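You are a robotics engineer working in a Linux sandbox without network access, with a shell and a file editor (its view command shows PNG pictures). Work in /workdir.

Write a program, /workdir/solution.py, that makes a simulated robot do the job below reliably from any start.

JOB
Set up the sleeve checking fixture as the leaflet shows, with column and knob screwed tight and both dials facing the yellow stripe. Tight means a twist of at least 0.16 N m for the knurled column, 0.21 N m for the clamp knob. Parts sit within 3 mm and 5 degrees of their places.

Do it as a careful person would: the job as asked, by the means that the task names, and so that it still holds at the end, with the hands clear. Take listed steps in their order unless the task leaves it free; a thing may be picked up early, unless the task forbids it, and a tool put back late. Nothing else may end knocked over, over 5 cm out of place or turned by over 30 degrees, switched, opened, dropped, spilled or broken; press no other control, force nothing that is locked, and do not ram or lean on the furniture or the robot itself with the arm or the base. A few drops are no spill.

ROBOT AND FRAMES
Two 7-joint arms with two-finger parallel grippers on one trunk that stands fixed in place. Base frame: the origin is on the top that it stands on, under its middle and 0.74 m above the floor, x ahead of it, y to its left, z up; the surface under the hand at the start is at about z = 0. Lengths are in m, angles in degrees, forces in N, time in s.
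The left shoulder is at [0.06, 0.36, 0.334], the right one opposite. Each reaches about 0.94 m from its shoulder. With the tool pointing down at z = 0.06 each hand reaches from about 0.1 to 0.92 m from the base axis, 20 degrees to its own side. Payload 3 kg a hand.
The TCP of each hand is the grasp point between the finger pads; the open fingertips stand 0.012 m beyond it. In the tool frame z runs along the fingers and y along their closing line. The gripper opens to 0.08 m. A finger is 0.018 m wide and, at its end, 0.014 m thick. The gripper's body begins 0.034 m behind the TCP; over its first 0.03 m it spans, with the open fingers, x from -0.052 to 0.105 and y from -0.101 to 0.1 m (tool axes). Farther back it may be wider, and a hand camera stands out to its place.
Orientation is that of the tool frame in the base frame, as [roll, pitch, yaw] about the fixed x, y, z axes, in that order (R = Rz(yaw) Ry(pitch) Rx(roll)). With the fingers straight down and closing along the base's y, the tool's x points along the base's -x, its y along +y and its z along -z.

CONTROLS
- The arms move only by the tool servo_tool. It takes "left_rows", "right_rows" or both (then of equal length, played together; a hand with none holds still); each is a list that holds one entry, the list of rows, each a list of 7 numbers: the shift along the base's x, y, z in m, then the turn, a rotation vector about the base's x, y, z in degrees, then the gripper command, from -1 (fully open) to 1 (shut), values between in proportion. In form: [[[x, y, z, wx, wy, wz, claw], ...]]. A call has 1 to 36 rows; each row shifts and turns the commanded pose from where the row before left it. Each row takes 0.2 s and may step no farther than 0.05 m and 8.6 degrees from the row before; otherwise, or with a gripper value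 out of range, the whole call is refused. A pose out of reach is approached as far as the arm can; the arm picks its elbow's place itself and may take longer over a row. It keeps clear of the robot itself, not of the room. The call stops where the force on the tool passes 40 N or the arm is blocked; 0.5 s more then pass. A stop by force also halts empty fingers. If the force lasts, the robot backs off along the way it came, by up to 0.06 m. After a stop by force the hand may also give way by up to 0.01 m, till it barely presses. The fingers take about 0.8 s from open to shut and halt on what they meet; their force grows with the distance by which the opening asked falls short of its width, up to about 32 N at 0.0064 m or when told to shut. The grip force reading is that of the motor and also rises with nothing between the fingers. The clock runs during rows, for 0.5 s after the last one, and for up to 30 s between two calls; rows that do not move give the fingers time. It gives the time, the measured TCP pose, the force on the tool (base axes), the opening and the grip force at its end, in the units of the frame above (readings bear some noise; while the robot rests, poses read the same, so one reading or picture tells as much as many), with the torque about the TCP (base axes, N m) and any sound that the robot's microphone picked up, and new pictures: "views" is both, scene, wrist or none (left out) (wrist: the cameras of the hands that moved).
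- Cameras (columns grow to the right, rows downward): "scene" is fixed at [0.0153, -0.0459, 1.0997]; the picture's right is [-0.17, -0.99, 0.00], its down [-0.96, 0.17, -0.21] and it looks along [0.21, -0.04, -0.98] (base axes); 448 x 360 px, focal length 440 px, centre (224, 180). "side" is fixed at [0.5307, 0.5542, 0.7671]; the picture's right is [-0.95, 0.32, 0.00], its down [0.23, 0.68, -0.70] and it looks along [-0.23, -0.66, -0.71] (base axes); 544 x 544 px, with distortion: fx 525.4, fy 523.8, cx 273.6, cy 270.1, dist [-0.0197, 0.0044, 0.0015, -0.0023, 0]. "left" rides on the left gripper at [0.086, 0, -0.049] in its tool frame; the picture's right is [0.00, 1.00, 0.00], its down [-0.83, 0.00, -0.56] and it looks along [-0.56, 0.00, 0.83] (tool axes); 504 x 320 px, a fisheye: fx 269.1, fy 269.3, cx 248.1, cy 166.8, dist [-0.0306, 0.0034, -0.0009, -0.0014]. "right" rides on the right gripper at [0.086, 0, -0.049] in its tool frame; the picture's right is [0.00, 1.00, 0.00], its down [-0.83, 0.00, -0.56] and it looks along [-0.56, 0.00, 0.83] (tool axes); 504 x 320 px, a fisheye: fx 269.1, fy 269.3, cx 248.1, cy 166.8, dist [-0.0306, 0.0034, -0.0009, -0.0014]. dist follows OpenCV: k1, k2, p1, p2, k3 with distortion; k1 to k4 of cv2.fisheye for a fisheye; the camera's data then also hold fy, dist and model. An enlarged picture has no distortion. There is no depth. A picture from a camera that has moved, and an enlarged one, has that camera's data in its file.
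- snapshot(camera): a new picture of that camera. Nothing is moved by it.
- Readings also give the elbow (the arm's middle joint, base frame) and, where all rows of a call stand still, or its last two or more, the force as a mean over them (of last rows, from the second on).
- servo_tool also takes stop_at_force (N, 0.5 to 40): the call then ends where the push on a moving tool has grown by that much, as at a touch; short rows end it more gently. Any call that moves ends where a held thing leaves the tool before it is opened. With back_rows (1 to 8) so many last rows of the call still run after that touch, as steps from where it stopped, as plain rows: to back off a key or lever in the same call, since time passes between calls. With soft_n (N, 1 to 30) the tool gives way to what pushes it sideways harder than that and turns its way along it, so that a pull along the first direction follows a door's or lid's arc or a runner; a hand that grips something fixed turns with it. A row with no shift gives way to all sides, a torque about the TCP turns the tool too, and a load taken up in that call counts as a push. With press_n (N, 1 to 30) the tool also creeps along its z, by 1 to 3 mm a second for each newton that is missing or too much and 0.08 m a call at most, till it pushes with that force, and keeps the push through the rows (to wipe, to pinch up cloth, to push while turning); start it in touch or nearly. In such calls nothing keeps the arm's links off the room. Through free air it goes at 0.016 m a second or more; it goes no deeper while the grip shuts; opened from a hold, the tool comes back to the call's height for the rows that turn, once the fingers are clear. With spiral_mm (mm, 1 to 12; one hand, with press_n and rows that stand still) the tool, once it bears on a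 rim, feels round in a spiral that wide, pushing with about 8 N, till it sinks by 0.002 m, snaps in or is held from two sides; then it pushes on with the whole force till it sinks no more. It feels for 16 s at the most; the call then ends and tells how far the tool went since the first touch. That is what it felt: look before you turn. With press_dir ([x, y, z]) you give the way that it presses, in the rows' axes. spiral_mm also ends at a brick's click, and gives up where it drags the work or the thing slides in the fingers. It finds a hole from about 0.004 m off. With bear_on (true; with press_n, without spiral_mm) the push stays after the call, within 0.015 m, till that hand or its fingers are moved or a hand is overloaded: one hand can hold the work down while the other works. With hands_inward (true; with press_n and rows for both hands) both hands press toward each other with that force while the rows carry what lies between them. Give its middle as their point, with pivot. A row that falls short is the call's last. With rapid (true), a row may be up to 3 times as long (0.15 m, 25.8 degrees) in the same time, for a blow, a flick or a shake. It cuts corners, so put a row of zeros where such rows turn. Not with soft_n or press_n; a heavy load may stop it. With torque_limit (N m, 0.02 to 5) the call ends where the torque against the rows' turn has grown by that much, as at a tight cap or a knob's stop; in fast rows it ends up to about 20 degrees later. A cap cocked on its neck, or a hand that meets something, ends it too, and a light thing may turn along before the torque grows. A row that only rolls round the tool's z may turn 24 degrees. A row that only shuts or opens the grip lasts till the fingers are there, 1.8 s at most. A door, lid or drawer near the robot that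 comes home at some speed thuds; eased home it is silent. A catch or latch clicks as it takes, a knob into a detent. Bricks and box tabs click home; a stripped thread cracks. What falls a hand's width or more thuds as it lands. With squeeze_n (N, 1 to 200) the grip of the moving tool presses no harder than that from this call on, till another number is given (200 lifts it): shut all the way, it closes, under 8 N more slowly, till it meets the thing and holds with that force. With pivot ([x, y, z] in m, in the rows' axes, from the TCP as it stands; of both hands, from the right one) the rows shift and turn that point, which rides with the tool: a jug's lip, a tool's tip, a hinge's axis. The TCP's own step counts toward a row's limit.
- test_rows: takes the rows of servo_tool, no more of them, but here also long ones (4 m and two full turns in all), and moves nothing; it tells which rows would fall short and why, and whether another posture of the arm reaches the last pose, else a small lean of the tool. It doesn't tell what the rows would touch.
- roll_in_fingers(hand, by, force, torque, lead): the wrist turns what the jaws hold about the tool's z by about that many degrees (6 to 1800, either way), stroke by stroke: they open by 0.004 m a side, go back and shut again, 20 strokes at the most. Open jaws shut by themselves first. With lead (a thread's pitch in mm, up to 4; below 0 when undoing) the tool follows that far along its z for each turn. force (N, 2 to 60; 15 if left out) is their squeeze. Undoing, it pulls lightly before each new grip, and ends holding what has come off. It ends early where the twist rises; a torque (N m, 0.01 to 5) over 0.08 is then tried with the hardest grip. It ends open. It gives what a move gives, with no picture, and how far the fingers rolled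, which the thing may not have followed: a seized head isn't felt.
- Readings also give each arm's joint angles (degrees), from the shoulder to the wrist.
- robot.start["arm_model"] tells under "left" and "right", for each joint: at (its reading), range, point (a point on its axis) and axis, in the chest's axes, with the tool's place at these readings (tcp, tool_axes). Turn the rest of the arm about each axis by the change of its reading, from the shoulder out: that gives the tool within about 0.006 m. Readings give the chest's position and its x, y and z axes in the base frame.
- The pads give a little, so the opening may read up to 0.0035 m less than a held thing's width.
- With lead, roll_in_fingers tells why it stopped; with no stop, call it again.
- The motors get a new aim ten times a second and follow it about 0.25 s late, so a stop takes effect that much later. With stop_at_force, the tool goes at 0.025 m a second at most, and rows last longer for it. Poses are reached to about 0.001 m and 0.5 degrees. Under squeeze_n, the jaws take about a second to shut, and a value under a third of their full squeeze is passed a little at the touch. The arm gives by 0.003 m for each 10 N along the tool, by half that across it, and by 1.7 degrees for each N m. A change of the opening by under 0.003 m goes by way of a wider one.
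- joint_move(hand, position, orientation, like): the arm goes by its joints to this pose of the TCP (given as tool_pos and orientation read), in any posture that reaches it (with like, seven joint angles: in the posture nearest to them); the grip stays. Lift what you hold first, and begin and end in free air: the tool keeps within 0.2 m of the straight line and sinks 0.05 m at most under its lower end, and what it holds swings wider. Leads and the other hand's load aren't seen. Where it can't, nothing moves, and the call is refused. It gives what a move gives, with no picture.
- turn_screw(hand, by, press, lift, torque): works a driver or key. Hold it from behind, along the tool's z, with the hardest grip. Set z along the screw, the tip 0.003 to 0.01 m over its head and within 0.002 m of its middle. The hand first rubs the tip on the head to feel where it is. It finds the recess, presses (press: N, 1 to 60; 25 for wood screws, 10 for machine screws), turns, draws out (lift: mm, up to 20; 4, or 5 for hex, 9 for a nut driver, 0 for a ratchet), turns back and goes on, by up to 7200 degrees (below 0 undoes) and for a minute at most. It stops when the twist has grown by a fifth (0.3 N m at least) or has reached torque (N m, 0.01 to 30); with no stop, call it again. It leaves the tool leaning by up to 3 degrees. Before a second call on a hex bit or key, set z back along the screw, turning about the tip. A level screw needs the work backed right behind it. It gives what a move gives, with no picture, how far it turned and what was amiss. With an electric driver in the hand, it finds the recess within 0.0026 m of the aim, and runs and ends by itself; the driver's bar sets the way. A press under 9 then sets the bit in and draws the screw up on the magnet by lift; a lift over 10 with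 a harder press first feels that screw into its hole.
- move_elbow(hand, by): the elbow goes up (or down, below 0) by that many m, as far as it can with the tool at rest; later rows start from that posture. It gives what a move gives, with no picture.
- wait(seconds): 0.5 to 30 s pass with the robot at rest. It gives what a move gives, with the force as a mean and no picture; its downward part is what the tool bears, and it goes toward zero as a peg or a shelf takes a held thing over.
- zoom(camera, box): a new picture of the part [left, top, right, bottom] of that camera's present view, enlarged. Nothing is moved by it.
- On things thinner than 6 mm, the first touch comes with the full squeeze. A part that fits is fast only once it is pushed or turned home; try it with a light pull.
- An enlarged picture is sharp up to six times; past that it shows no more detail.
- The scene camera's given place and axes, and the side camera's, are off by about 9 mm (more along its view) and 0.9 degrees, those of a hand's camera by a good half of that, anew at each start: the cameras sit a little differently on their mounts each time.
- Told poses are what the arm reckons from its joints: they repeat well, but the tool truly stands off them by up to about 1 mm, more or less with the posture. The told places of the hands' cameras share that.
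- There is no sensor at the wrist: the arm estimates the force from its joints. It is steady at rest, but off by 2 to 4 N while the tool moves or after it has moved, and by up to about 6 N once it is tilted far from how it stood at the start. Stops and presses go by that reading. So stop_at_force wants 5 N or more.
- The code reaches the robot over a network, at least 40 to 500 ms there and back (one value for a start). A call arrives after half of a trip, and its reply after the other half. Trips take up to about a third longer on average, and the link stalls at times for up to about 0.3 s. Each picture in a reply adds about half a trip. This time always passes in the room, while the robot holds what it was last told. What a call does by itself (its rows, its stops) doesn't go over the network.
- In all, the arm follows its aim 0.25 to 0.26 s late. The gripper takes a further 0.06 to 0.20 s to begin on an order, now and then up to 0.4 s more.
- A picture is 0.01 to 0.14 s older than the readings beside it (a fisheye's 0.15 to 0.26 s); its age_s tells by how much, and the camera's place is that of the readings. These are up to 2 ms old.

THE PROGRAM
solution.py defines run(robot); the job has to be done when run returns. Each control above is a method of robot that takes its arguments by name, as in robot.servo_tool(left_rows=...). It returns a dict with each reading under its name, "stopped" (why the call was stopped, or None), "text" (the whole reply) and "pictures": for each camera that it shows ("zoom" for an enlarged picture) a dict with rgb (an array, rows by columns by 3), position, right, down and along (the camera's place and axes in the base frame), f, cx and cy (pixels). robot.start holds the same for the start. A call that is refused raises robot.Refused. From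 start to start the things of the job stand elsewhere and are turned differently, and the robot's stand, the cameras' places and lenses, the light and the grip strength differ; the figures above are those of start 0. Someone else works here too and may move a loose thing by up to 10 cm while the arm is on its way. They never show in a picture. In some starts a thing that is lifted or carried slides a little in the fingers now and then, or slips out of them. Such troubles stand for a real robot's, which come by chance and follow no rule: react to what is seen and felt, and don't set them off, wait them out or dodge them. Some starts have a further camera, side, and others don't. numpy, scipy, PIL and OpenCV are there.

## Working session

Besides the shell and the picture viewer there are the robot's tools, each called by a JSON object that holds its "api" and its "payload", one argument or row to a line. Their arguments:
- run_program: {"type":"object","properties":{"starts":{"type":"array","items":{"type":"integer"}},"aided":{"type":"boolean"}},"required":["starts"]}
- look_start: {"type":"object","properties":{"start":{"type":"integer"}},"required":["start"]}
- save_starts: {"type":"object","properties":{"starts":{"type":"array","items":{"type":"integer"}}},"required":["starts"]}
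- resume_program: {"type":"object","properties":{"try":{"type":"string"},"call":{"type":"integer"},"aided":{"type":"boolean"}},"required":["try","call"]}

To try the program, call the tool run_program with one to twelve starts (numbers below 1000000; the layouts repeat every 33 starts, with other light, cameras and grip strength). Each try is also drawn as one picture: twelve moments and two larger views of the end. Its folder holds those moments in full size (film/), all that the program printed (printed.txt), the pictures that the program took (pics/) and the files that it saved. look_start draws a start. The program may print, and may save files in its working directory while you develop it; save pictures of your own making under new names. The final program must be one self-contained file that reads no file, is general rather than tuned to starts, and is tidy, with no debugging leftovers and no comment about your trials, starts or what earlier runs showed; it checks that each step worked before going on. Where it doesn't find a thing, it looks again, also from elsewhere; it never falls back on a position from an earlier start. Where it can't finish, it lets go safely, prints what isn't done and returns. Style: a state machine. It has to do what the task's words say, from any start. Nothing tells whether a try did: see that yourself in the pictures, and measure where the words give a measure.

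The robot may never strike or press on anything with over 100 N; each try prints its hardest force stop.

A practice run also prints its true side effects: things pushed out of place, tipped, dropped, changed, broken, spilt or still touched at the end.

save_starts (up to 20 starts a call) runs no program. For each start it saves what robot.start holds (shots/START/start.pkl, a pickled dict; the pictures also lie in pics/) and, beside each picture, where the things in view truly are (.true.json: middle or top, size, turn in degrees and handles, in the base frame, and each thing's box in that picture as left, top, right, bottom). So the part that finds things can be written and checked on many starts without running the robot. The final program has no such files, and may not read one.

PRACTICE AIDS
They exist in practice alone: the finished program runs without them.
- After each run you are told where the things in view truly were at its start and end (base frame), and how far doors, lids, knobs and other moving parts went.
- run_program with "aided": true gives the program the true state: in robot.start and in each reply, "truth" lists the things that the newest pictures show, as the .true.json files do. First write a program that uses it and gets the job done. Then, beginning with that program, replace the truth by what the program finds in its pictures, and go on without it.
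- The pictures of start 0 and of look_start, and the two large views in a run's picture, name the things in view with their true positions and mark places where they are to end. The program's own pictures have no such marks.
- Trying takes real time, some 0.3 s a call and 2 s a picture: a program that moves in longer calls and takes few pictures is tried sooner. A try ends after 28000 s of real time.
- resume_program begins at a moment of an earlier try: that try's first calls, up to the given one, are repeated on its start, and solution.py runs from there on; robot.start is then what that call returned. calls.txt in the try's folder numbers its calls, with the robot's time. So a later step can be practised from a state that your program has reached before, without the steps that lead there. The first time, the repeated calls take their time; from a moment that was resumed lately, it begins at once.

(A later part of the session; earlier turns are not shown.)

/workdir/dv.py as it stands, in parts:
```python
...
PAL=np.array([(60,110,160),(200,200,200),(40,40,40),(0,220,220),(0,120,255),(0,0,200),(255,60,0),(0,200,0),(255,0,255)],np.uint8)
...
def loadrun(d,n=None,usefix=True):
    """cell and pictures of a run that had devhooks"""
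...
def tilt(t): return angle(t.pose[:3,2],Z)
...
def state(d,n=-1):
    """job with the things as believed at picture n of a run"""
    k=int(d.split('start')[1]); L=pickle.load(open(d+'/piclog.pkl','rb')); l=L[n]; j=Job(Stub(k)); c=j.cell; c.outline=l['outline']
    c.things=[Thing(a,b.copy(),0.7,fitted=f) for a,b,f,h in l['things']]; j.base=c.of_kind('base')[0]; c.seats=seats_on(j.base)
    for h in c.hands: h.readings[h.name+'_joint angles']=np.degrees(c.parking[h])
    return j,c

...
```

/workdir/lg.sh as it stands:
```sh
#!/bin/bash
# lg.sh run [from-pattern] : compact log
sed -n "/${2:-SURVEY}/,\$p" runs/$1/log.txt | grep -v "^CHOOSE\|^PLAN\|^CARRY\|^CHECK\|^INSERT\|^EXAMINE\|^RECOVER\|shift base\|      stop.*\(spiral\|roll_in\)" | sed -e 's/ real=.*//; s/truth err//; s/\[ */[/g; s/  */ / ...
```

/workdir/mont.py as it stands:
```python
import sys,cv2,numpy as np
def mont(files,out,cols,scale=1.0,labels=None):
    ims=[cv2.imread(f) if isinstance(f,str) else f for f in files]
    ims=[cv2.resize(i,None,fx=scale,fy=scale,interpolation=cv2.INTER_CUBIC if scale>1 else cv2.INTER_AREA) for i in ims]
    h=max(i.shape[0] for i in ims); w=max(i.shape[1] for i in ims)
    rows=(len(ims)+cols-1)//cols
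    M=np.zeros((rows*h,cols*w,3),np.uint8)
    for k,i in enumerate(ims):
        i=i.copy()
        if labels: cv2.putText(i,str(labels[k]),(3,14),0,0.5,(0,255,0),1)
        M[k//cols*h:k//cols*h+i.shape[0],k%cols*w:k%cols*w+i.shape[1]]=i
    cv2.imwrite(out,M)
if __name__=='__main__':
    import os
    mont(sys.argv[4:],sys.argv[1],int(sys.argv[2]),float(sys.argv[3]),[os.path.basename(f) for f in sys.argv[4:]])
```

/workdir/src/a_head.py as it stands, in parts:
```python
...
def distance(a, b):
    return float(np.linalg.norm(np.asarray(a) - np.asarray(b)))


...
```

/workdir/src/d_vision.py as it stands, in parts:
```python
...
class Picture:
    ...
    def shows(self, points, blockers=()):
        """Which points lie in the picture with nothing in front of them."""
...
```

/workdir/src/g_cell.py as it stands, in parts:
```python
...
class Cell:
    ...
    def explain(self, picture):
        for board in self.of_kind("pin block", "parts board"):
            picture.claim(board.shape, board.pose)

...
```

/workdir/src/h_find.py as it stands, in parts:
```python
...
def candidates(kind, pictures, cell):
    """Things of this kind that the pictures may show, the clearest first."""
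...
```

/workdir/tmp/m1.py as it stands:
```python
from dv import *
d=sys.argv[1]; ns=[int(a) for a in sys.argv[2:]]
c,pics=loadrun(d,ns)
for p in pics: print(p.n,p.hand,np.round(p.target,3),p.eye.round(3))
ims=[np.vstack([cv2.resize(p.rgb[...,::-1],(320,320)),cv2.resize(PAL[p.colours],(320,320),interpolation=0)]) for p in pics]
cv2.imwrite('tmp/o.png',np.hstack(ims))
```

{"api": "run_program", "payload": {
  "starts": [244,198,199,200,209,213,214,216,217,218,221,227],
  "aided": true
}}

```text
start 244: the program ran to its end; ended at 2673 s after 1306 calls; force stops 0; side effects: none; picture: runs/048_start244/film.png
truly, at the start (base frame, m): rest button middle [0.432, 0.173, 0.012], turned -163.0 degrees; rest button middle [0.156, 0.076, 0.012], turned -67.0 degrees; rest button middle [0.269, 0.071, 0.012], turned 70.0 degrees; centring spigot middle [0.421, 0.216, 0.019], turned 4.0 degrees; guide pillar middle [0.341, 0.39, 0.05], turned -85.0 degrees; master sleeve middle [0.398, -0.221, 0.023], turned -16.0 degrees; gauge bridge middle [0.198, -0.081, 0.006], turned -129.0 degrees; thick washer middle [0.447, 0.099, 0.004], turned -103.0 degrees; stem bush middle [0.483, 0.238, 0.01], turned 2.0 degrees; dial gauge middle [0.242, -0.238, 0.013], turned 29.0 degrees; stem bush middle [0.323, 0.456, 0.01], turned 86.0 degrees; dial gauge middle [0.314, -0.165, 0.017], turned -71.0 degrees; knurled column middle [0.086, -0.222, 0.045], turned -63.0 degrees; clamp knob middle [0.397, -0.322, 0.018], turned -86.0 degrees; fixture leaflet middle [0.614, 0.07, 0.133], turned -90.0 degrees; pin block middle [0.34, 0.34, 0.01], turned -85.0 degrees
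truly, at the end (base frame, m): rest button middle [0.354, 0.094, 0.021], turned 114.0 degrees; rest button middle [0.354, 0.046, 0.021], turned -162.0 degrees; rest button middle [0.312, 0.07, 0.021], turned -30.0 degrees; centring spigot middle [0.34, 0.07, 0.026], turned 52.0 degrees; guide pillar middle [0.34, -0.006, 0.053], turned 20.0 degrees; master sleeve middle [0.34, 0.07, 0.048], turned -91.0 degrees; gauge bridge middle [0.34, 0.07, 0.086], turned -90.0 degrees; thick washer middle [0.341, 0.146, 0.096], turned -46.0 degrees; stem bush middle [0.34, 0.096, 0.091], turned -120.0 degrees; dial gauge middle [0.34, 0.097, 0.11], turned -90.0 degrees; stem bush middle [0.34, 0.043, 0.091], turned -39.0 degrees; dial gauge middle [0.34, 0.043, 0.11], turned -90.0 degrees; knurled column middle [0.34, 0.146, 0.067], turned 97.0 degrees; clamp knob middle [0.34, 0.146, 0.11], turned -97.0 degrees
The fixture is set up.

start 198: the program ran to its end; ended at 2080 s after 1121 calls; force stops 0; side effects: none; picture: runs/048_start198/film.png
truly, at the start (base frame, m): rest button middle [0.171, -0.06, 0.012], turned -28.0 degrees; rest button middle [0.483, 0.202, 0.012], turned 168.0 degrees; rest button middle [0.565, 0.208, 0.012], turned -107.0 degrees; centring spigot middle [0.187, -0.004, 0.017], turned -80.0 degrees; guide pillar middle [0.308, 0.283, 0.05], turned -97.0 degrees; master sleeve middle [0.067, -0.219, 0.015], turned 56.0 degrees; gauge bridge middle [0.227, -0.458, 0.017], turned -139.0 degrees; thick washer middle [0.453, -0.473, 0.012], turned -103.0 degrees; stem bush middle [0.461, 0.078, 0.01], turned -121.0 degrees; dial gauge middle [0.196, -0.144, 0.009], turned 12.0 degrees; stem bush middle [0.231, -0.071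, 0.01], turned -106.0 degrees; dial gauge middle [0.405, -0.554, 0.009], turned -85.0 degrees; knurled column middle [0.24, -0.213, 0.045], turned -146.0 degrees; clamp knob middle [0.565, -0.294, 0.01], turned -63.0 degrees; fixture leaflet middle [0.611, -0.036, 0.133], turned -90.0 degrees; gauge parts board middle [0.345, -0.375, 0.024], turned -90.0 degrees
truly, at the end (base frame, m): rest button middle [0.354, -0.056, 0.021], turned -127.0 degrees; rest button middle [0.312, -0.08, 0.021], turned 125.0 degrees; rest button middle [0.354, -0.104, 0.021], turned -106.0 degrees; centring spigot middle [0.34, -0.08, 0.026], turned -140.0 degrees; guide pillar middle [0.34, -0.156, 0.053], turned -158.0 degrees; master sleeve middle [0.341, -0.08, 0.048], turned -5.0 degrees; gauge bridge middle [0.34, -0.08, 0.086], turned -90.0 degrees; thick washer middle [0.34, -0.003, 0.096], turned -150.0 degrees; stem bush middle [0.34, -0.106, 0.091], turned 120.0 degrees; dial gauge middle [0.34, -0.053, 0.11], turned -90.0 degrees; stem bush middle [0.34, -0.053, 0.091], turned 166.0 degrees; dial gauge middle [0.34, -0.106, 0.11], turned -90.0 degrees; knurled column middle [0.34, -0.004, 0.067], turned -131.0 degrees; clamp knob middle [0.34, -0.004, 0.11], turned 155.0 degrees
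The fixture is set up.

start 199: the program ran to its end; ended at 2309 s after 1185 calls; force stops 0; side effects: none; picture: runs/048_start199/film.png
truly, at the start (base frame, m): rest button middle [0.42, 0.285, 0.012], turned 46.0 degrees; rest button middle [0.154, 0.292, 0.012], turned -2.0 degrees; rest button middle [0.187, 0.289, 0.012], turned -146.0 degrees; centring spigot middle [0.215, 0.167, 0.017], turned -84.0 degrees; guide pillar middle [0.345, 0.5, 0.05], turned -90.0 degrees; master sleeve middle [0.137, 0.113, 0.015], turned -20.0 degrees; gauge bridge middle [0.135, -0.161, 0.018], turned 156.0 degrees; thick washer middle [0.104, -0.132, 0.004], turned 2.0 degrees; stem bush middle [0.229, 0.463, 0.009], turned -71.0 degrees; dial gauge middle [0.533, -0.088, 0.009], turned -24.0 degrees; stem bush middle [0.609, 0.435, 0.01], turned 141.0 degrees; dial gauge middle [0.256, -0.141, 0.017], turned -51.0 degrees; knurled column middle [0.294, -0.063, 0.053], turned -18.0 degrees; clamp knob middle [0.45, 0.011, 0.01], turned -18.0 degrees; fixture leaflet middle [0.614, 0.17, 0.133], turned -90.0 degrees; pin block middle [0.34, 0.45, 0.01], turned -90.0 degrees
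truly, at the end (base frame, m): rest button middle [0.354, 0.146, 0.021], turned 19.0 degrees; rest button middle [0.354, 0.194, 0.021], turned -39.0 degrees; rest button middle [0.312, 0.17, 0.021], turned -100.0 degrees; centring spigot middle [0.34, 0.17, 0.026], turned 7.0 degrees; guide pillar middle [0.34, 0.094, 0.053], turned -165.0 degrees; master sleeve middle [0.34, 0.17, 0.048], turned 130.0 degrees; gauge bridge middle [0.34, 0.17, 0.086], turned 90.0 degrees; thick washer middle [0.34, 0.246, 0.096], turned -13.0 degrees; stem bush middle [0.34, 0.143, 0.091], turned -71.0 degrees; dial gauge middle [0.339, 0.197, 0.11], turned -90.0 degrees; stem bush middle [0.34, 0.197, 0.091], turned -22.0 degrees; dial gauge middle [0.34, 0.143, 0.11], turned -90.0 degrees; knurled column middle [0.34, 0.246, 0.067], turned -108.0 degrees; clamp knob middle [0.34, 0.246, 0.11], turned 80.0 degrees; pin block middle [0.34, 0.45, 0.01], turned -90.0 degrees
The fixture is set up.

start 200: the program ran to its end; ended at 2293 s after 1156 calls; force stops 2, the hardest at 42 N; side effects: none; picture: runs/048_start200/film.png
truly, at the start (base frame, m): rest button middle [0.393, -0.067, 0.012], turned -140.0 degrees; rest button middle [0.409, 0.113, 0.012], turned 86.0 degrees; rest button middle [0.39, 0.009, 0.012], turned -66.0 degrees; centring spigot middle [0.17, -0.057, 0.017], turned -118.0 degrees; guide pillar middle [0.247, 0.209, 0.05], turned -89.0 degrees; master sleeve middle [0.035, -0.2, 0.015], turned 174.0 degrees; gauge bridge middle [0.193, -0.519, 0.014], turned 154.0 degrees; thick washer middle [0.5, -0.313, 0.004], turned -14.0 degrees; stem bush middle [0.075, 0.053, 0.01], turned 162.0 degrees; dial gauge middle [0.241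, -0.298, 0.024], turned -19.0 degrees; stem bush middle [0.423, 0.327, 0.01], turned -120.0 degrees; dial gauge middle [0.229, -0.266, 0.009], turned -48.0 degrees; knurled column middle [0.099, -0.034, 0.045], turned 147.0 degrees; clamp knob middle [0.404, -0.225, 0.01], turned 120.0 degrees; fixture leaflet middle [0.553, -0.055, 0.133], turned -93.0 degrees; gauge parts board middle [0.319, -0.408, 0.024], turned -89.0 degrees
truly, at the end (base frame, m): rest button middle [0.304, -0.055, 0.021], turned 76.0 degrees; rest button middle [0.304, -0.104, 0.021], turned 146.0 degrees; rest button middle [0.262, -0.08, 0.021], turned -37.0 degrees; centring spigot middle [0.29, -0.08, 0.026], turned 32.0 degrees; guide pillar middle [0.29, -0.156, 0.053], turned 61.0 degrees; master sleeve middle [0.29, -0.08, 0.048], turned -110.0 degrees; gauge bridge middle [0.29, -0.08, 0.086], turned -90.0 degrees; thick washer middle [0.29, -0.004, 0.096], turned 149.0 degrees; stem bush middle [0.29, -0.053, 0.091], turned -158.0 degrees; dial gauge middle [0.29, -0.106, 0.11], turned -90.0 degrees; stem bush middle [0.29, -0.106, 0.091], turned -45.0 degrees; dial gauge middle [0.29, -0.054, 0.11], turned -90.0 degrees; knurled column middle [0.29, -0.004, 0.067], turned -18.0 degrees; clamp knob middle [0.29, -0.004, 0.11], turned -100.0 degrees; gauge parts board middle [0.319, -0.408, 0.024], turned -89.0 degrees
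The fixture is set up.

start 209: the program ran to its end; ended at 2356 s after 1228 calls; force stops 0; side effects: none; picture: runs/048_start209/film.png
truly, at the start (base frame, m): rest button middle [0.383, 0.124, 0.007], turned 0.0 degrees; rest button middle [0.438, 0.142, 0.012], turned -57.0 degrees; rest button middle [0.296, 0.417, 0.012], turned 118.0 degrees; centring spigot middle [0.37, 0.409, 0.017], turned -57.0 degrees; guide pillar middle [0.31, 0.285, 0.05], turned -87.0 degrees; master sleeve middle [0.424, -0.053, 0.015], turned -162.0 degrees; gauge bridge middle [0.154, -0.073, 0.006], turned -85.0 degrees; thick washer middle [0.564, -0.353, 0.004], turned -149.0 degrees; stem bush middle [0.192, 0.088, 0.01], turned -79.0 degrees; dial gauge middle [0.219, -0.339, 0.011], turned 143.0 degrees; stem bush middle [0.232, -0.003, 0.01], turned 144.0 degrees; dial gauge middle [0.442, -0.169, 0.009], turned -16.0 degrees; knurled column middle [0.214, -0.16, 0.045], turned 51.0 degrees; clamp knob middle [0.334, -0.446, 0.018], turned -178.0 degrees; fixture leaflet middle [0.58, 0.035, 0.133], turned -89.0 degrees; gauge parts board middle [0.352, -0.343, 0.024], turned -86.0 degrees
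truly, at the end (base frame, m): rest button middle [0.354, -0.054, 0.021], turned 95.0 degrees; rest button middle [0.312, -0.03, 0.021], turned 51.0 degrees; rest button middle [0.354, -0.006, 0.021], turned -72.0 degrees; centring spigot middle [0.34, -0.03, 0.026], turned -72.0 degrees; guide pillar middle [0.34, -0.106, 0.053], turned 129.0 degrees; master sleeve middle [0.339, -0.03, 0.048], turned 78.0 degrees; gauge bridge middle [0.34, -0.03, 0.086], turned -90.0 degrees; thick washer middle [0.34, 0.046, 0.096], turned -90.0 degrees; stem bush middle [0.34, -0.057, 0.091], turned -65.0 degrees; dial gauge middle [0.34, -0.057, 0.11], turned -90.0 degrees; stem bush middle [0.34, -0.004, 0.091], turned -113.0 degrees; dial gauge middle [0.34, -0.004, 0.11], turned -90.0 degrees; knurled column middle [0.34, 0.046, 0.067], turned 149.0 degrees; clamp knob middle [0.34, 0.046, 0.11], turned 20.0 degrees
The fixture is set up.

start 213: the program ran to its end; ended at 2445 s after 1290 calls; force stops 0; side effects: none; picture: runs/048_start213/film.png
truly, at the start (base frame, m): rest button middle [0.158, 0.202, 0.012], turned -37.0 degrees; rest button middle [0.159, 0.092, 0.012], turned 163.0 degrees; rest button middle [0.216, 0.502, 0.012], turned 121.0 degrees; centring spigot middle [0.415, 0.47, 0.019], turned -2.0 degrees; guide pillar middle [0.346, 0.389, 0.05], turned -94.0 degrees; master sleeve middle [0.331, -0.192, 0.023], turned 61.0 degrees; gauge bridge middle [0.203, -0.266, 0.012], turned -112.0 degrees; thick washer middle [0.429, -0.068, 0.004], turned 114.0 degrees; stem bush middle [0.503, 0.378, 0.01], turned -99.0 degrees; dial gauge middle [0.494, -0.209, 0.009], turned -3.0 degrees; stem bush middle [0.139,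 0.142, 0.01], turned -147.0 degrees; dial gauge middle [0.333, -0.326, 0.017], turned 12.0 degrees; knurled column middle [0.202, 0.053, 0.045], turned 132.0 degrees; clamp knob middle [0.201, -0.424, 0.01], turned 172.0 degrees; fixture leaflet middle [0.604, 0.064, 0.133], turned -87.0 degrees; gauge parts board middle [0.345, -0.225, 0.024], turned -90.0 degrees
truly, at the end (base frame, m): rest button middle [0.312, 0.07, 0.021], turned 68.0 degrees; rest button middle [0.354, 0.094, 0.021], turned -132.0 degrees; rest button middle [0.354, 0.046, 0.021], turned -69.0 degrees; centring spigot middle [0.34, 0.07, 0.026], turned 97.0 degrees; guide pillar middle [0.34, -0.006, 0.053], turned -63.0 degrees; master sleeve middle [0.341, 0.07, 0.048], turned -14.0 degrees; gauge bridge middle [0.34, 0.07, 0.086], turned -90.0 degrees; thick washer middle [0.34, 0.146, 0.096], turned 98.0 degrees; stem bush middle [0.34, 0.044, 0.091], turned -159.0 degrees; dial gauge middle [0.341, 0.097, 0.11], turned -90.0 degrees; stem bush middle [0.34, 0.097, 0.091], turned 20.0 degrees; dial gauge middle [0.34, 0.044, 0.11], turned -90.0 degrees; knurled column middle [0.34, 0.146, 0.067], turned -145.0 degrees; clamp knob middle [0.34, 0.146, 0.11], turned -162.0 degrees
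The fixture is set up.

start 214: the program ran to its end; ended at 2158 s after 1092 calls; force stops 0; side effects: none; picture: runs/048_start214/film.png
truly, at the start (base frame, m): rest button middle [0.527, 0.494, 0.012], turned 122.0 degrees; rest button middle [0.471, 0.385, 0.012], turned 122.0 degrees; rest button middle [0.206, 0.371, 0.012], turned -167.0 degrees; centring spigot middle [0.2, 0.543, 0.017], turned -111.0 degrees; guide pillar middle [0.345, 0.5, 0.05], turned -90.0 degrees; master sleeve middle [0.346, -0.303, 0.015], turned 94.0 degrees; gauge bridge middle [0.198, 0.194, 0.006], turned 100.0 degrees; thick washer middle [0.084, -0.082, 0.004], turned -73.0 degrees; stem bush middle [0.464, 0.3, 0.01], turned 171.0 degrees; dial gauge middle [0.447, 0.063, 0.009], turned 16.0 degrees; stem bush middle [0.272, 0.323, 0.01], turned -12.0 degrees; dial gauge middle [0.381, -0.271, 0.011], turned 38.0 degrees; knurled column middle [0.464, -0.039, 0.053], turned 25.0 degrees; clamp knob middle [0.583, -0.18, 0.01], turned -138.0 degrees; fixture leaflet middle [0.614, 0.17, 0.133], turned -90.0 degrees; pin block middle [0.34, 0.45, 0.01], turned -90.0 degrees
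truly, at the end (base frame, m): rest button middle [0.354, 0.194, 0.021], turned 92.0 degrees; rest button middle [0.312, 0.17, 0.021], turned 92.0 degrees; rest button middle [0.354, 0.146, 0.021], turned -104.0 degrees; centring spigot middle [0.34, 0.17, 0.026], turned 129.0 degrees; guide pillar middle [0.34, 0.094, 0.053], turned -165.0 degrees; master sleeve middle [0.34, 0.17, 0.048], turned -162.0 degrees; gauge bridge middle [0.34, 0.17, 0.086], turned 90.0 degrees; thick washer middle [0.34, 0.246, 0.096], turned -73.0 degrees; stem bush middle [0.34, 0.144, 0.091], turned 18.0 degrees; dial gauge middle [0.34, 0.196, 0.11], turned -90.0 degrees; stem bush middle [0.34, 0.196, 0.091], turned 140.0 degrees; dial gauge middle [0.34, 0.144, 0.11], turned -90.0 degrees; knurled column middle [0.34, 0.246, 0.067], turned 100.0 degrees; clamp knob middle [0.34, 0.246, 0.11], turned -113.0 degrees; pin block middle [0.34, 0.45, 0.01], turned -90.0 degrees
The fixture is set up.

start 216: the program ran to its end; ended at 2249 s after 1200 calls; force stops 0; side effects: none; picture: runs/048_start216/film.png
truly, at the start (base frame, m): rest button middle [0.215, 0.033, 0.012], turned 92.0 degrees; rest button middle [0.544, 0.352, 0.012], turned -113.0 degrees; rest button middle [0.454, 0.116, 0.012], turned 45.0 degrees; centring spigot middle [0.234, 0.196, 0.017], turned 177.0 degrees; guide pillar middle [0.358, 0.409, 0.05], turned -93.0 degrees; master sleeve middle [0.081, -0.093, 0.015], turned 54.0 degrees; gauge bridge middle [0.214, -0.311, 0.011], turned -90.0 degrees; thick washer middle [0.424, -0.388, 0.004], turned -53.0 degrees; stem bush middle [0.151, 0.283, 0.01], turned -92.0 degrees; dial gauge middle [0.368, -0.035, 0.031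], turned -135.0 degrees; stem bush middle [0.426, 0.041, 0.01], turned 102.0 degrees; dial gauge middle [0.44, -0.071, 0.009], turned 62.0 degrees; knurled column middle [0.333, -0.188, 0.053], turned -23.0 degrees; clamp knob middle [0.517, -0.242, 0.01], turned 134.0 degrees; fixture leaflet middle [0.603, 0.09, 0.133], turned -90.0 degrees; gauge parts board middle [0.345, -0.225, 0.024], turned -90.0 degrees
truly, at the end (base frame, m): rest button middle [0.312, 0.07, 0.021], turned 124.0 degrees; rest button middle [0.354, 0.094, 0.021], turned 152.0 degrees; rest button middle [0.354, 0.046, 0.021], turned 121.0 degrees; centring spigot middle [0.34, 0.07, 0.026], turned 163.0 degrees; guide pillar middle [0.432, 0.192, 0.01], turned -165.0 degrees; master sleeve middle [0.081, -0.093, 0.015], turned 54.0 degrees; gauge bridge middle [0.214, -0.311, 0.011], turned -90.0 degrees; thick washer middle [0.424, -0.388, 0.004], turned -53.0 degrees; stem bush middle [0.151, 0.283, 0.01], turned -92.0 degrees; dial gauge middle [0.552, 0.463, 0.009], turned -109.0 degrees; stem bush middle [0.182, 0.001, 0.01], turned -125.0 degrees; dial gauge middle [0.379, 0.562, 0.009], turned -165.0 degrees; knurled column middle [0.34, 0.146, 0.067], turned -155.0 degrees; clamp knob middle [0.517, -0.242, 0.01], turned 134.0 degrees
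Not done: pillar, sleeve, bridge, washer, knob, bush, bush, dial, dial (the pillar could not be put in its place).

start 217: the program ran to its end; ended at 2837 s after 1323 calls; force stops 0; side effects: none; picture: runs/048_start217/film.png
truly, at the start (base frame, m): rest button middle [0.184, 0.245, 0.012], turned 137.0 degrees; rest button middle [0.212, 0.149, 0.012], turned 142.0 degrees; rest button middle [0.495, 0.225, 0.012], turned -53.0 degrees; centring spigot middle [0.201, -0.033, 0.017], turned -111.0 degrees; guide pillar middle [0.347, 0.289, 0.05], turned -95.0 degrees; master sleeve middle [0.37, -0.241, 0.021], turned 40.0 degrees; gauge bridge middle [0.176, -0.129, 0.006], turned -153.0 degrees; thick washer middle [0.284, -0.311, 0.012], turned 97.0 degrees; stem bush middle [0.214, 0.079, 0.01], turned -70.0 degrees; dial gauge middle [0.341, -0.328, 0.017], turned -158.0 degrees; stem bush middle [0.452, 0.049, 0.01], turned -30.0 degrees; dial gauge middle [0.33, -0.525, 0.009], turned -84.0 degrees; knurled column middle [0.497, -0.288, 0.045], turned -85.0 degrees; clamp knob middle [0.18, -0.415, 0.018], turned -132.0 degrees; fixture leaflet middle [0.614, -0.03, 0.133], turned -90.0 degrees; gauge parts board middle [0.303, -0.357, 0.024], turned -107.0 degrees
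truly, at the end (base frame, m): rest button middle [0.354, -0.054, 0.021], turned 59.0 degrees; rest button middle [0.312, -0.03, 0.021], turned 102.0 degrees; rest button middle [0.354, -0.006, 0.021], turned -119.0 degrees; centring spigot middle [0.34, -0.03, 0.026], turned -168.0 degrees; guide pillar middle [0.34, -0.106, 0.053], turned -170.0 degrees; master sleeve middle [0.34, -0.03, 0.048], turned -108.0 degrees; gauge bridge middle [0.34, -0.03, 0.086], turned -90.0 degrees; thick washer middle [0.34, 0.047, 0.096], turned -54.0 degrees; stem bush middle [0.34, -0.056, 0.091], turned 115.0 degrees; dial gauge middle [0.34, -0.004, 0.11], turned -90.0 degrees; stem bush middle [0.34, -0.003, 0.091], turned -166.0 degrees; dial gauge middle [0.34, -0.057, 0.11], turned -90.0 degrees; knurled column middle [0.34, 0.046, 0.067], turned -115.0 degrees; clamp knob middle [0.34, 0.046, 0.11], turned 22.0 degrees
The fixture is set up.

start 218: the program ran to its end; ended at 1586 s after 1012 calls; force stops 0; side effects: none; picture: runs/048_start218/film.png
truly, at the start (base frame, m): rest button middle [0.236, 0.302, 0.012], turned 157.0 degrees; rest button middle [0.357, 0.194, 0.018], turned 66.0 degrees; rest button middle [0.138, 0.1, 0.012], turned -7.0 degrees; centring spigot middle [0.341, 0.492, 0.017], turned -159.0 degrees; guide pillar middle [0.381, 0.379, 0.05], turned -88.0 degrees; master sleeve middle [0.277, -0.167, 0.023], turned 51.0 degrees; gauge bridge middle [0.181, -0.04, 0.006], turned -29.0 degrees; thick washer middle [0.562, -0.219, 0.004], turned 62.0 degrees; stem bush middle [0.223, 0.176, 0.01], turned -142.0 degrees; dial gauge middle [0.181, -0.198, 0.025], turned -57.0 degrees; stem bush middle [0.236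, 0.253, 0.01], turned 146.0 degrees; dial gauge middle [0.509, -0.165, 0.009], turned 73.0 degrees; knurled column middle [0.462, 0.045, 0.045], turned 107.0 degrees; clamp knob middle [0.608, -0.158, 0.01], turned 80.0 degrees; fixture leaflet middle [0.61, 0.112, 0.133], turned -91.0 degrees; pin block middle [0.378, 0.329, 0.01], turned -88.0 degrees
truly, at the end (base frame, m): rest button middle [0.312, 0.07, 0.021], turned -173.0 degrees; rest button middle [0.354, 0.094, 0.021], turned -29.0 degrees; rest button middle [0.29, 0.023, 0.029], turned -5.0 degrees; centring spigot middle [0.341, 0.492, 0.017], turned -159.0 degrees; guide pillar middle [0.381, 0.379, 0.05], turned -88.0 degrees; master sleeve middle [0.277, -0.167, 0.023], turned 51.0 degrees; gauge bridge middle [0.181, -0.04, 0.006], turned -29.0 degrees; thick washer middle [0.562, -0.219, 0.004], turned 62.0 degrees; stem bush middle [0.223, 0.176, 0.01], turned -142.0 degrees; dial gauge middle [0.181, -0.198, 0.025], turned -57.0 degrees; stem bush middle [0.236, 0.253, 0.01], turned 146.0 degrees; dial gauge middle [0.509, -0.165, 0.009], turned 73.0 degrees; knurled column middle [0.462, 0.045, 0.045], turned 107.0 degrees; clamp knob middle [0.608, -0.158, 0.01], turned 80.0 degrees
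Not done: button, spigot, column, pillar, sleeve, bridge, washer, knob, bush, bush, dial, dial (no button was found).

start 221: the program ran to its end; ended at 2448 s after 1290 calls; force stops 0; side effects: none; picture: runs/048_start221/film.png
truly, at the start (base frame, m): rest button middle [0.521, 0.392, 0.012], turned 44.0 degrees; rest button middle [0.065, 0.189, 0.012], turned -128.0 degrees; rest button middle [0.105, 0.239, 0.012], turned 78.0 degrees; centring spigot middle [0.157, 0.12, 0.017], turned -6.0 degrees; guide pillar middle [0.345, 0.4, 0.05], turned -90.0 degrees; master sleeve middle [0.202, -0.362, 0.021], turned -147.0 degrees; gauge bridge middle [0.155, -0.05, 0.006], turned 76.0 degrees; thick washer middle [0.327, -0.294, 0.012], turned -95.0 degrees; stem bush middle [0.235, 0.193, 0.01], turned -97.0 degrees; dial gauge middle [0.424, -0.186, 0.015], turned -9.0 degrees; stem bush middle [0.233, 0.085, 0.01], turned 83.0 degrees; dial gauge middle [0.263, -0.163, 0.017], turned -48.0 degrees; knurled column middle [0.346, -0.39, 0.013], turned 6.0 degrees; clamp knob middle [0.45, -0.047, 0.01], turned 102.0 degrees; fixture leaflet middle [0.614, 0.07, 0.133], turned -90.0 degrees; gauge parts board middle [0.298, -0.229, 0.024], turned -84.0 degrees
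truly, at the end (base frame, m): rest button middle [0.312, 0.07, 0.021], turned -102.0 degrees; rest button middle [0.354, 0.046, 0.021], turned -80.0 degrees; rest button middle [0.354, 0.094, 0.021], turned 27.0 degrees; centring spigot middle [0.34, 0.07, 0.026], turned 70.0 degrees; guide pillar middle [0.34, -0.006, 0.053], turned -15.0 degrees; master sleeve middle [0.339, 0.07, 0.048], turned -147.0 degrees; gauge bridge middle [0.34, 0.07, 0.086], turned 90.0 degrees; thick washer middle [0.34, 0.146, 0.096], turned 84.0 degrees; stem bush middle [0.34, 0.043, 0.091], turned -130.0 degrees; dial gauge middle [0.34, 0.043, 0.11], turned -90.0 degrees; stem bush middle [0.34, 0.096, 0.091], turned 174.0 degrees; dial gauge middle [0.34, 0.096, 0.11], turned -90.0 degrees; knurled column middle [0.34, 0.146, 0.067], turned 153.0 degrees; clamp knob middle [0.34, 0.146, 0.11], turned -32.0 degrees
The fixture is set up.

start 227: the program ran to its end; ended at 2122 s after 1071 calls; force stops 0; side effects: none; picture: runs/048_start227/film.png
truly, at the start (base frame, m): rest button middle [0.131, 0.124, 0.012], turned -151.0 degrees; rest button middle [0.198, -0.029, 0.012], turned 161.0 degrees; rest button middle [0.247, 0.008, 0.012], turned -171.0 degrees; centring spigot middle [0.155, 0.208, 0.017], turned -82.0 degrees; guide pillar middle [0.404, 0.384, 0.05], turned -86.0 degrees; master sleeve middle [0.46, -0.127, 0.019], turned 105.0 degrees; gauge bridge middle [0.262, -0.29, 0.014], turned 8.0 degrees; thick washer middle [0.455, -0.44, 0.004], turned -170.0 degrees; stem bush middle [0.18, 0.385, 0.01], turned -72.0 degrees; dial gauge middle [0.425, 0.088, 0.009], turned 9.0 degrees; stem bush middle [0.294, 0.198, 0.01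], turned -84.0 degrees; dial gauge middle [0.245, -0.368, 0.017], turned 72.0 degrees; knurled column middle [0.16, 0.016, 0.045], turned 99.0 degrees; clamp knob middle [0.311, -0.118, 0.013], turned -7.0 degrees; fixture leaflet middle [0.617, 0.047, 0.133], turned -90.0 degrees; pin block middle [0.402, 0.334, 0.01], turned -86.0 degrees
truly, at the end (base frame, m): rest button middle [0.354, -0.004, 0.021], turned 180.0 degrees; rest button middle [0.354, 0.044, 0.021], turned -120.0 degrees; rest button middle [0.312, 0.02, 0.021], turned 37.0 degrees; centring spigot middle [0.34, 0.02, 0.026], turned -142.0 degrees; guide pillar middle [0.34, -0.056, 0.053], turned -176.0 degrees; master sleeve middle [0.34, 0.019, 0.048], turned -94.0 degrees; gauge bridge middle [0.34, 0.02, 0.086], turned -90.0 degrees; thick washer middle [0.34, 0.095, 0.096], turned -6.0 degrees; stem bush middle [0.339, -0.006, 0.091], turned -146.0 degrees; dial gauge middle [0.339, 0.046, 0.11], turned -90.0 degrees; stem bush middle [0.339, 0.047, 0.091], turned -142.0 degrees; dial gauge middle [0.339, -0.006, 0.11], turned -90.0 degrees; knurled column middle [0.34, 0.096, 0.067], turned 174.0 degrees; clamp knob middle [0.34, 0.096, 0.11], turned 95.0 degrees
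The fixture is set up.
```

```bash
cd /workdir; grep -h -c DROP runs/048_*/log.txt | tr '\n' ' '; grep  "DROP" runs/048_*/log.txt | cut -c15-80 | awk '{printf "%s %s; ",$1,$3}' | sed 's/\/log.txt://g'; echo; ./lg.sh 048_start218 "DROP" 200 | head -30;  ./lg.sh 048_start216 "DROP pillar" 200 | head -60
```

```text
3 3 3 3 3 3 3 3 2 3 3 3 198 button; 198 button; 198 button; 199 button; 199 button; 199 button; 200 button; 200 button; 200 button; 209 button; 209 button; 209 button; 213 button; 213 button; 213 column; 214 button; 214 button; 214 button; 216 button; 216 button; 216 dial; 217 button; 217 button; 217 button; 218 button; 218 button; 221 button; 221 bush; 221 button; 227 button; 227 button; 227 button; 244 button; 244 button; 244 button; 
 DROP button [0.321 0.092 0.143]
 exc right servo_tool the button slipped out of the fingers
 !! CARRY the button slipped out of the fingers
 examine button 0.8 [0.138 0.1 0.012] -> [0.1382 0.0999 0.0126] tilt 0 [72, 73] [72, 73] False | [0.2 -0.1 0.6] tilt 0 yaw -7.0
TAKE button t=463
 plan right tilt 0 cost 5.1 open 8.0 to_seat True pad [0. 0. 26.5] leave [0.3114 0.0698 0.0355]
 shift button [0.2 -0.1 0.2] 0.79 74
 closed 12.9 [0.5 -0.4 0.1]
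 DROP button [0.292 0.007 0.145]
 exc right servo_tool the button slipped out of the fingers
 !! CARRY the button slipped out of the fingers
 examine button 0.83 [0.236 0.302 0.012] -> [0.236 0.3018 0.0126] tilt 0 [75, 76] [75, 76] False | [-0. -0.2 0.6] tilt 0 yaw 157.0
TAKE button t=511
 plan right tilt 30 cost 9.6 open 8.0 to_seat True pad [-15.7 0. 25.8] leave [0.3111 0.0692 0.0392]
 shift button [-0.2 -0.1 0.1] 0.79 77
 closed 12.9 [-1.7 1. -2.6]
 hold button [1.2 -0. -1.6] [-0. -0.1 -0. ] 0.7 78 12.9 tilt 0.0 | [0.1 -0.7 1.7] tilt 0 yaw -173.0
 hold button [-0.1 -0.1 0.1] [0. -0. 0.] 0.7 79 12.9 tilt 0.0 | [-0.7 -1.2 2.1] tilt 0 yaw -172.0
 down 2.6 drop 1.5 False [0. -0.4] [-0.7 -2. -0.5]
 beside 0.4 0.0
 seated button [0. 0.1 0.2] 0.2 0.69 [0.73] [80] | [-0.4 -0.5 2.6] tilt 0 yaw -173.0
SEARCH button t=557
 candidate button 0.69 [0.321 0.092 0.039] | [-0.4 -0.2 4.6] tilt 0 yaw 78.0
 examine button 0.79 [0.321 0.092 0.039] -> [0.3209 0.0918 0.0346] tilt 0 [82, 83] [82, 83] False | [-0.1 -0.2 0.6] tilt 0 yaw 78.0
 candidate button 0.51 [0.222 0.183 0.038] | [-98.7 91.4 4.4] tilt 0 yaw 78.0
 examine button 0.46 [0.222 0.183 0.038] -> [0.2226 0.1717 0.0092] tilt 10 [139, 140, 141, 142] [141, 142] True | [-98.4 79.7 -24.8] tilt 0 yaw 78.0
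 candidate button 0.5 [0.697 -0.063 0.011] | [376. -155.4 -23.1] tilt 0 yaw 78.0
 examine button 0.02 [0.697 -0.063 0.011] -> [0.6915 -0.0631 0.014 ] tilt 59 [147, 148] [147, 148] True | [370.5 -155.1 -20. ] tilt 0 yaw 78.0
 examine button 0.76 [0.321 0.092 0.034] -> [0.3204 0.0921 0.035 ] tilt 0 [166, 167] [166, 167] False | [-0.6 0.1 1. ] tilt 0 yaw 78.0
TAKE button t=1031
```

```bash
cd /workdir; export PYTHONPATH=.:$PYTHONPATH OMP_NUM_THREADS=1 OPENBLAS_NUM_THREADS=1; ./lg.sh 048_start216 "DROP dial" 200 | grep -v "^ *\(shift\|closed\)" | sed -n 1,200p | grep -n -i "pillar\|drop" | head -50; python3 tmp/m1.py runs/048_start218 81 82 83 166
```

```text
1: DROP dial [0.544 0.505 0.222]
26: down 6.0 drop 6.0 False [0.8 -0.2] [1.5 0.1 0.9]
54: down 5.2 drop 4.5 False [0.1 0.6] [0.3 1.3 -0.7]
62: down 1.2 drop 1.5 False [0. 0.5] [-0.1 -0.9 -0.7]
70: down 8.6 drop 0.0 True [-0.5 -0.2] [-0.4 0.9 -4.2]
81: examine pillar 0.68 [0.358 0.408 0.05 ] -> [0.3576 0.4079 0.0497] tilt 0 [157, 158] [157, 158] False | [-0.4 -1.1 -0.3] tilt 0 yaw -93.0
82:TAKE pillar t=1322
84: exc left joint_move the pillar slipped out of the fingers
85: !! CARRY the pillar slipped out of the fingers
86:SEARCH pillar t=1343
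87: candidate pillar 0.46 [0.288 0.098 0.006] | [-143.7 -93.9 -4.4] tilt 90 yaw -165.0
88: examine pillar 0.5 [0.288 0.098 0.006] -> [0.283 0.0479 0.0265] tilt 85 [161, 162, 163, 164] [163, 164] False | [-149. -144.1 16.5] tilt 90 yaw -165.0
89: examine pillar 0.51 [0.283 0.048 0.026] -> [0.2842 0.0583 0.0262] tilt 91 [165, 166] [165, 166] False | [-147.8 -133.7 16.2] tilt 90 yaw -165.0
90:TAKE pillar t=1384
93: examine pillar 0.49 [0.284 0.058 0.026] -> [0.2833 0.0491 0.0283] tilt 90 [168, 169, 170, 171] [170, 171] False | [-148.7 -142.9 18.3] tilt 90 yaw -165.0
94:TAKE pillar t=1431
97: examine pillar 0.45 [0.283 0.049 0.028] -> [0.2914 0.03 -0.0043] tilt 91 [173, 174, 175, 176] [173, 175] False | [-140.6 -162. -14.3] tilt 90 yaw -165.0
98: candidate pillar 0.45 [0.308 0.188 0.004] | [-124.3 -4.1 -5.6] tilt 90 yaw -165.0
99: examine pillar 0.44 [0.308 0.188 0.004] -> [0.3095 0.1876 0.0026] tilt 90 [178, 179, 180, 181] [180, 181] False | [-122.5 -4.4 -7.4] tilt 90 yaw -165.0
100: candidate pillar 0.43 [0.287 0.089 0.023] | [-145.2 -102.7 12.9] tilt 90 yaw -165.0
101: examine pillar 0.36 [0.287 0.089 0.023] -> [0.2809 0.0848 0.0289] tilt 90 [182, 183, 184, 185] [183, 184] False | [-151.1 -107.2 18.9] tilt 90 yaw -165.0
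102: candidate pillar 0.4 [0.338 -0.047 0.009] | [-94.3 -238.5 -1.3] tilt 90 yaw -165.0
103: examine pillar 0.49 [0.338 -0.047 0.009] -> [0.3376 -0.0462 0.0058] tilt 90 [186, 187, 188, 189] [187, 189] False | [-94.4 -238.2 -4.2] tilt 90 yaw -165.0
104: examine pillar 0.48 [0.338 -0.046 0.006] -> [0.3377 -0.0463 0.0054] tilt 90 [190, 191, 192] [190, 192] False | [-94.3 -238.3 -4.6] tilt 90 yaw -165.0
110: examine pillar 0.46 [0.338 -0.046 0.005] -> [0.3372 -0.0465 0.0058] tilt 90 [197, 198, 199, 200] [197, 199] False | [-94.8 -238.5 -4.2] tilt 90 yaw -165.0
111:TAKE pillar t=1694
114: examine pillar 0.44 [0.337 -0.047 0.006] -> [0.3371 -0.0461 0.0058] tilt 90 [202, 203, 204, 205] [202, 205] False | [-94.9 -238.1 -4.2] tilt 90 yaw -165.0
120: examine pillar 0.4 [0.337 -0.046 0.006] -> [0.3366 -0.0463 0.0052] tilt 90 [210, 211, 212, 213] [211, 213] False | [-95.4 -238.3 -4.8] tilt 90 yaw -165.0
121:TAKE pillar t=1851
124: examine pillar 0.46 [0.337 -0.046 0.005] -> [0.3375 -0.0462 0.0059] tilt 90 [215, 216, 217, 218] [215, 218] False | [-94.5 -238.2 -4.1] tilt 90 yaw -165.0
125: !! PLAN there is no way to grip the pillar
126:SEARCH pillar t=1942
127: candidate pillar 0.48 [0.361 -0.044 0.052] | [-70.6 -236.4 42.3] tilt 90 yaw -165.0
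128: examine pillar 0.4 [0.361 -0.044 0.052] -> [0.3497 -0.047 0.0372] tilt 96 [220, 221, 222, 223] [220, 222] False | [-82.3 -239. 27.2] tilt 90 yaw -165.0
129: candidate pillar 0.44 [0.329 -0.044 0.054] | [-103.1 -236.5 44. ] tilt 90 yaw -165.0
130: examine pillar 0.49 [0.329 -0.044 0.054] -> [0.362 -0.044 0.0066] tilt 104 [224, 225, 226] [225, 226] True | [-70. -236. -3.4] tilt 90 yaw -165.0
131: candidate pillar 0.56 [0.278 -0.041 0.045] | [-153.9 -233. 35.2] tilt 90 yaw -165.0
132: examine pillar 0.45 [0.278 -0.041 0.045] -> [0.3321 -0.0498 0.0128] tilt 92 [228, 229, 230, 231] [229, 230] True | [-99.9 -241.8 2.8] tilt 90 yaw -165.0
133: candidate pillar 0.55 [0.282 0.054 0.029] | [-149.9 -137.5 19.2] tilt 90 yaw -165.0
134: examine pillar 0.5 [0.282 0.054 0.029] -> [0.2832 0.0488 0.0283] tilt 90 [232, 233, 234, 235] [234, 235] False | [-148.8 -143.2 18.3] tilt 90 yaw -165.0
135: examine pillar 0.51 [0.283 0.049 0.028] -> [0.2839 0.0477 0.0268] tilt 91 [236, 237] [236, 237] False | [-148.1 -144.3 16.8] tilt 90 yaw -165.0
136:TAKE pillar t=2045
138: examine pillar 0.5 [0.284 0.048 0.027] -> [0.2834 0.0485 0.0279] tilt 87 [239, 240, 241, 242] [241, 242] False | [-148.6 -143.5 17.9] tilt 90 yaw -165.0
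139:TAKE pillar t=2082
142: examine pillar 0.46 [0.283 0.048 0.028] -> [0.2888 0.1122 0.0016] tilt 87 [244, 245, 246, 247] [246, 247] False | [-143.2 -79.8 -8.4] tilt 90 yaw -165.0
143: candidate pillar 0.44 [0.316 -0.041 0.038] | [-116.2 -233.3 28.3] tilt 90 yaw -165.0
144: examine pillar 0.43 [0.316 -0.041 0.038] -> [0.3447 -0.0496 0.0121] tilt 95 [249, 250, 251, 252] [251, 252] False | [-87.3 -241.6 2.1] tilt 90 yaw -165.0
145: candidate pillar 0.4 [0.312 0.186 0.009] | [-119.5 -6. -0.8] tilt 90 yaw -165.0
146: examine pillar 0.47 [0.312 0.186 0.009] -> [0.3304 0.1894 -0.0004] tilt 91 [253, 254, 255, 256] [253, 254] False | [-101.6 -2.6 -10.4] tilt 90 yaw -165.0
147: candidate pillar 0.37 [0.288 0.1 0.031] | [-144.5 -91.8 20.7] tilt 90 yaw -165.0
81 right [0.293 0.013 0.01 ] [0.152 0.014 0.371]
82 right [0.321 0.092 0.039] [0.176 0.092 0.259]
83 right [0.321 0.092 0.039] [ 0.32  -0.053  0.259]
166 left [0.321 0.092 0.034] [0.391 0.213 0.244]
```

View /workdir/tmp/o.png

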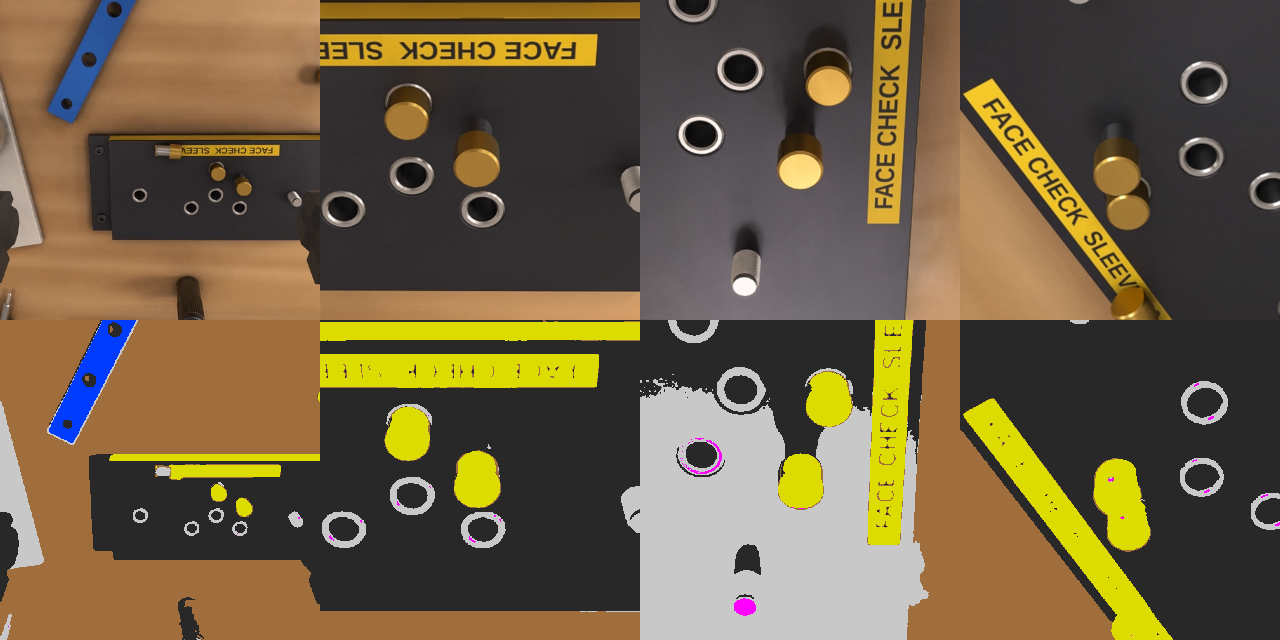

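```bash
cd /workdir; export PYTHONPATH=.:$PYTHONPATH OMP_NUM_THREADS=1 OPENBLAS_NUM_THREADS=1
cat > tmp/b1.py <<'E'
from dv import *
d=sys.argv[1]; kind=sys.argv[2]; first=int(sys.argv[3]); true=np.array(eval(sys.argv[4]))
j,cc=state(d,first); L=pickle.load(open(d+'/piclog.pkl','rb'))
ns=[i for i,l in enumerate(L) if i>=first and distance(l['target'],true)<0.17][:int(sys.argv[5]) if len(sys.argv)>5 else 30]
c,pics=loadrun(d,ns); shown=[]
for p in pics:
    cc.explain(p)
    if not p.shows(true[None])[0]: continue
    shown.append(p)
    t=time.time(); cs=candidates(kind,[p],cc)
    print(p.n,round(distance(p.eye,true),2),round(time.time()-t,1),[(round(x.score,2),int(distance(x.middle,true)*1e3),int(tilt(x))) for x in cs[:4]])
ims=[np.vstack([cv2.resize(p.rgb[...,::-1],(320,320)),cv2.resize(PAL[p.colours],(320,320),interpolation=0)]) for p in shown[:4]]
cv2.imwrite('tmp/o.png',np.hstack(ims))
E
python3 tmp/b1.py runs/048_start216 pillar 159 "[0.432,0.192,0.01]" | sed 's/np.float64//g'
```

```text
256 0.35 1.1 [((0.5), 116, 104), ((0.46), 157, 89), ((0.46), 124, 90), ((0.43), 136, 78)]
261 0.26 0.3 [((0.52), 40, 12)]
262 0.24 0.5 [((0.55), 2, 90), ((0.4), 92, 84), ((0.38), 101, 84)]
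263 0.33 0.8 [((0.69), 0, 89), ((0.46), 173, 90), ((0.43), 83, 104)]
264 0.33 0.9 [((0.59), 150, 60), ((0.47), 120, 96), ((0.43), 17, 102), ((0.43), 132, 104)]
```

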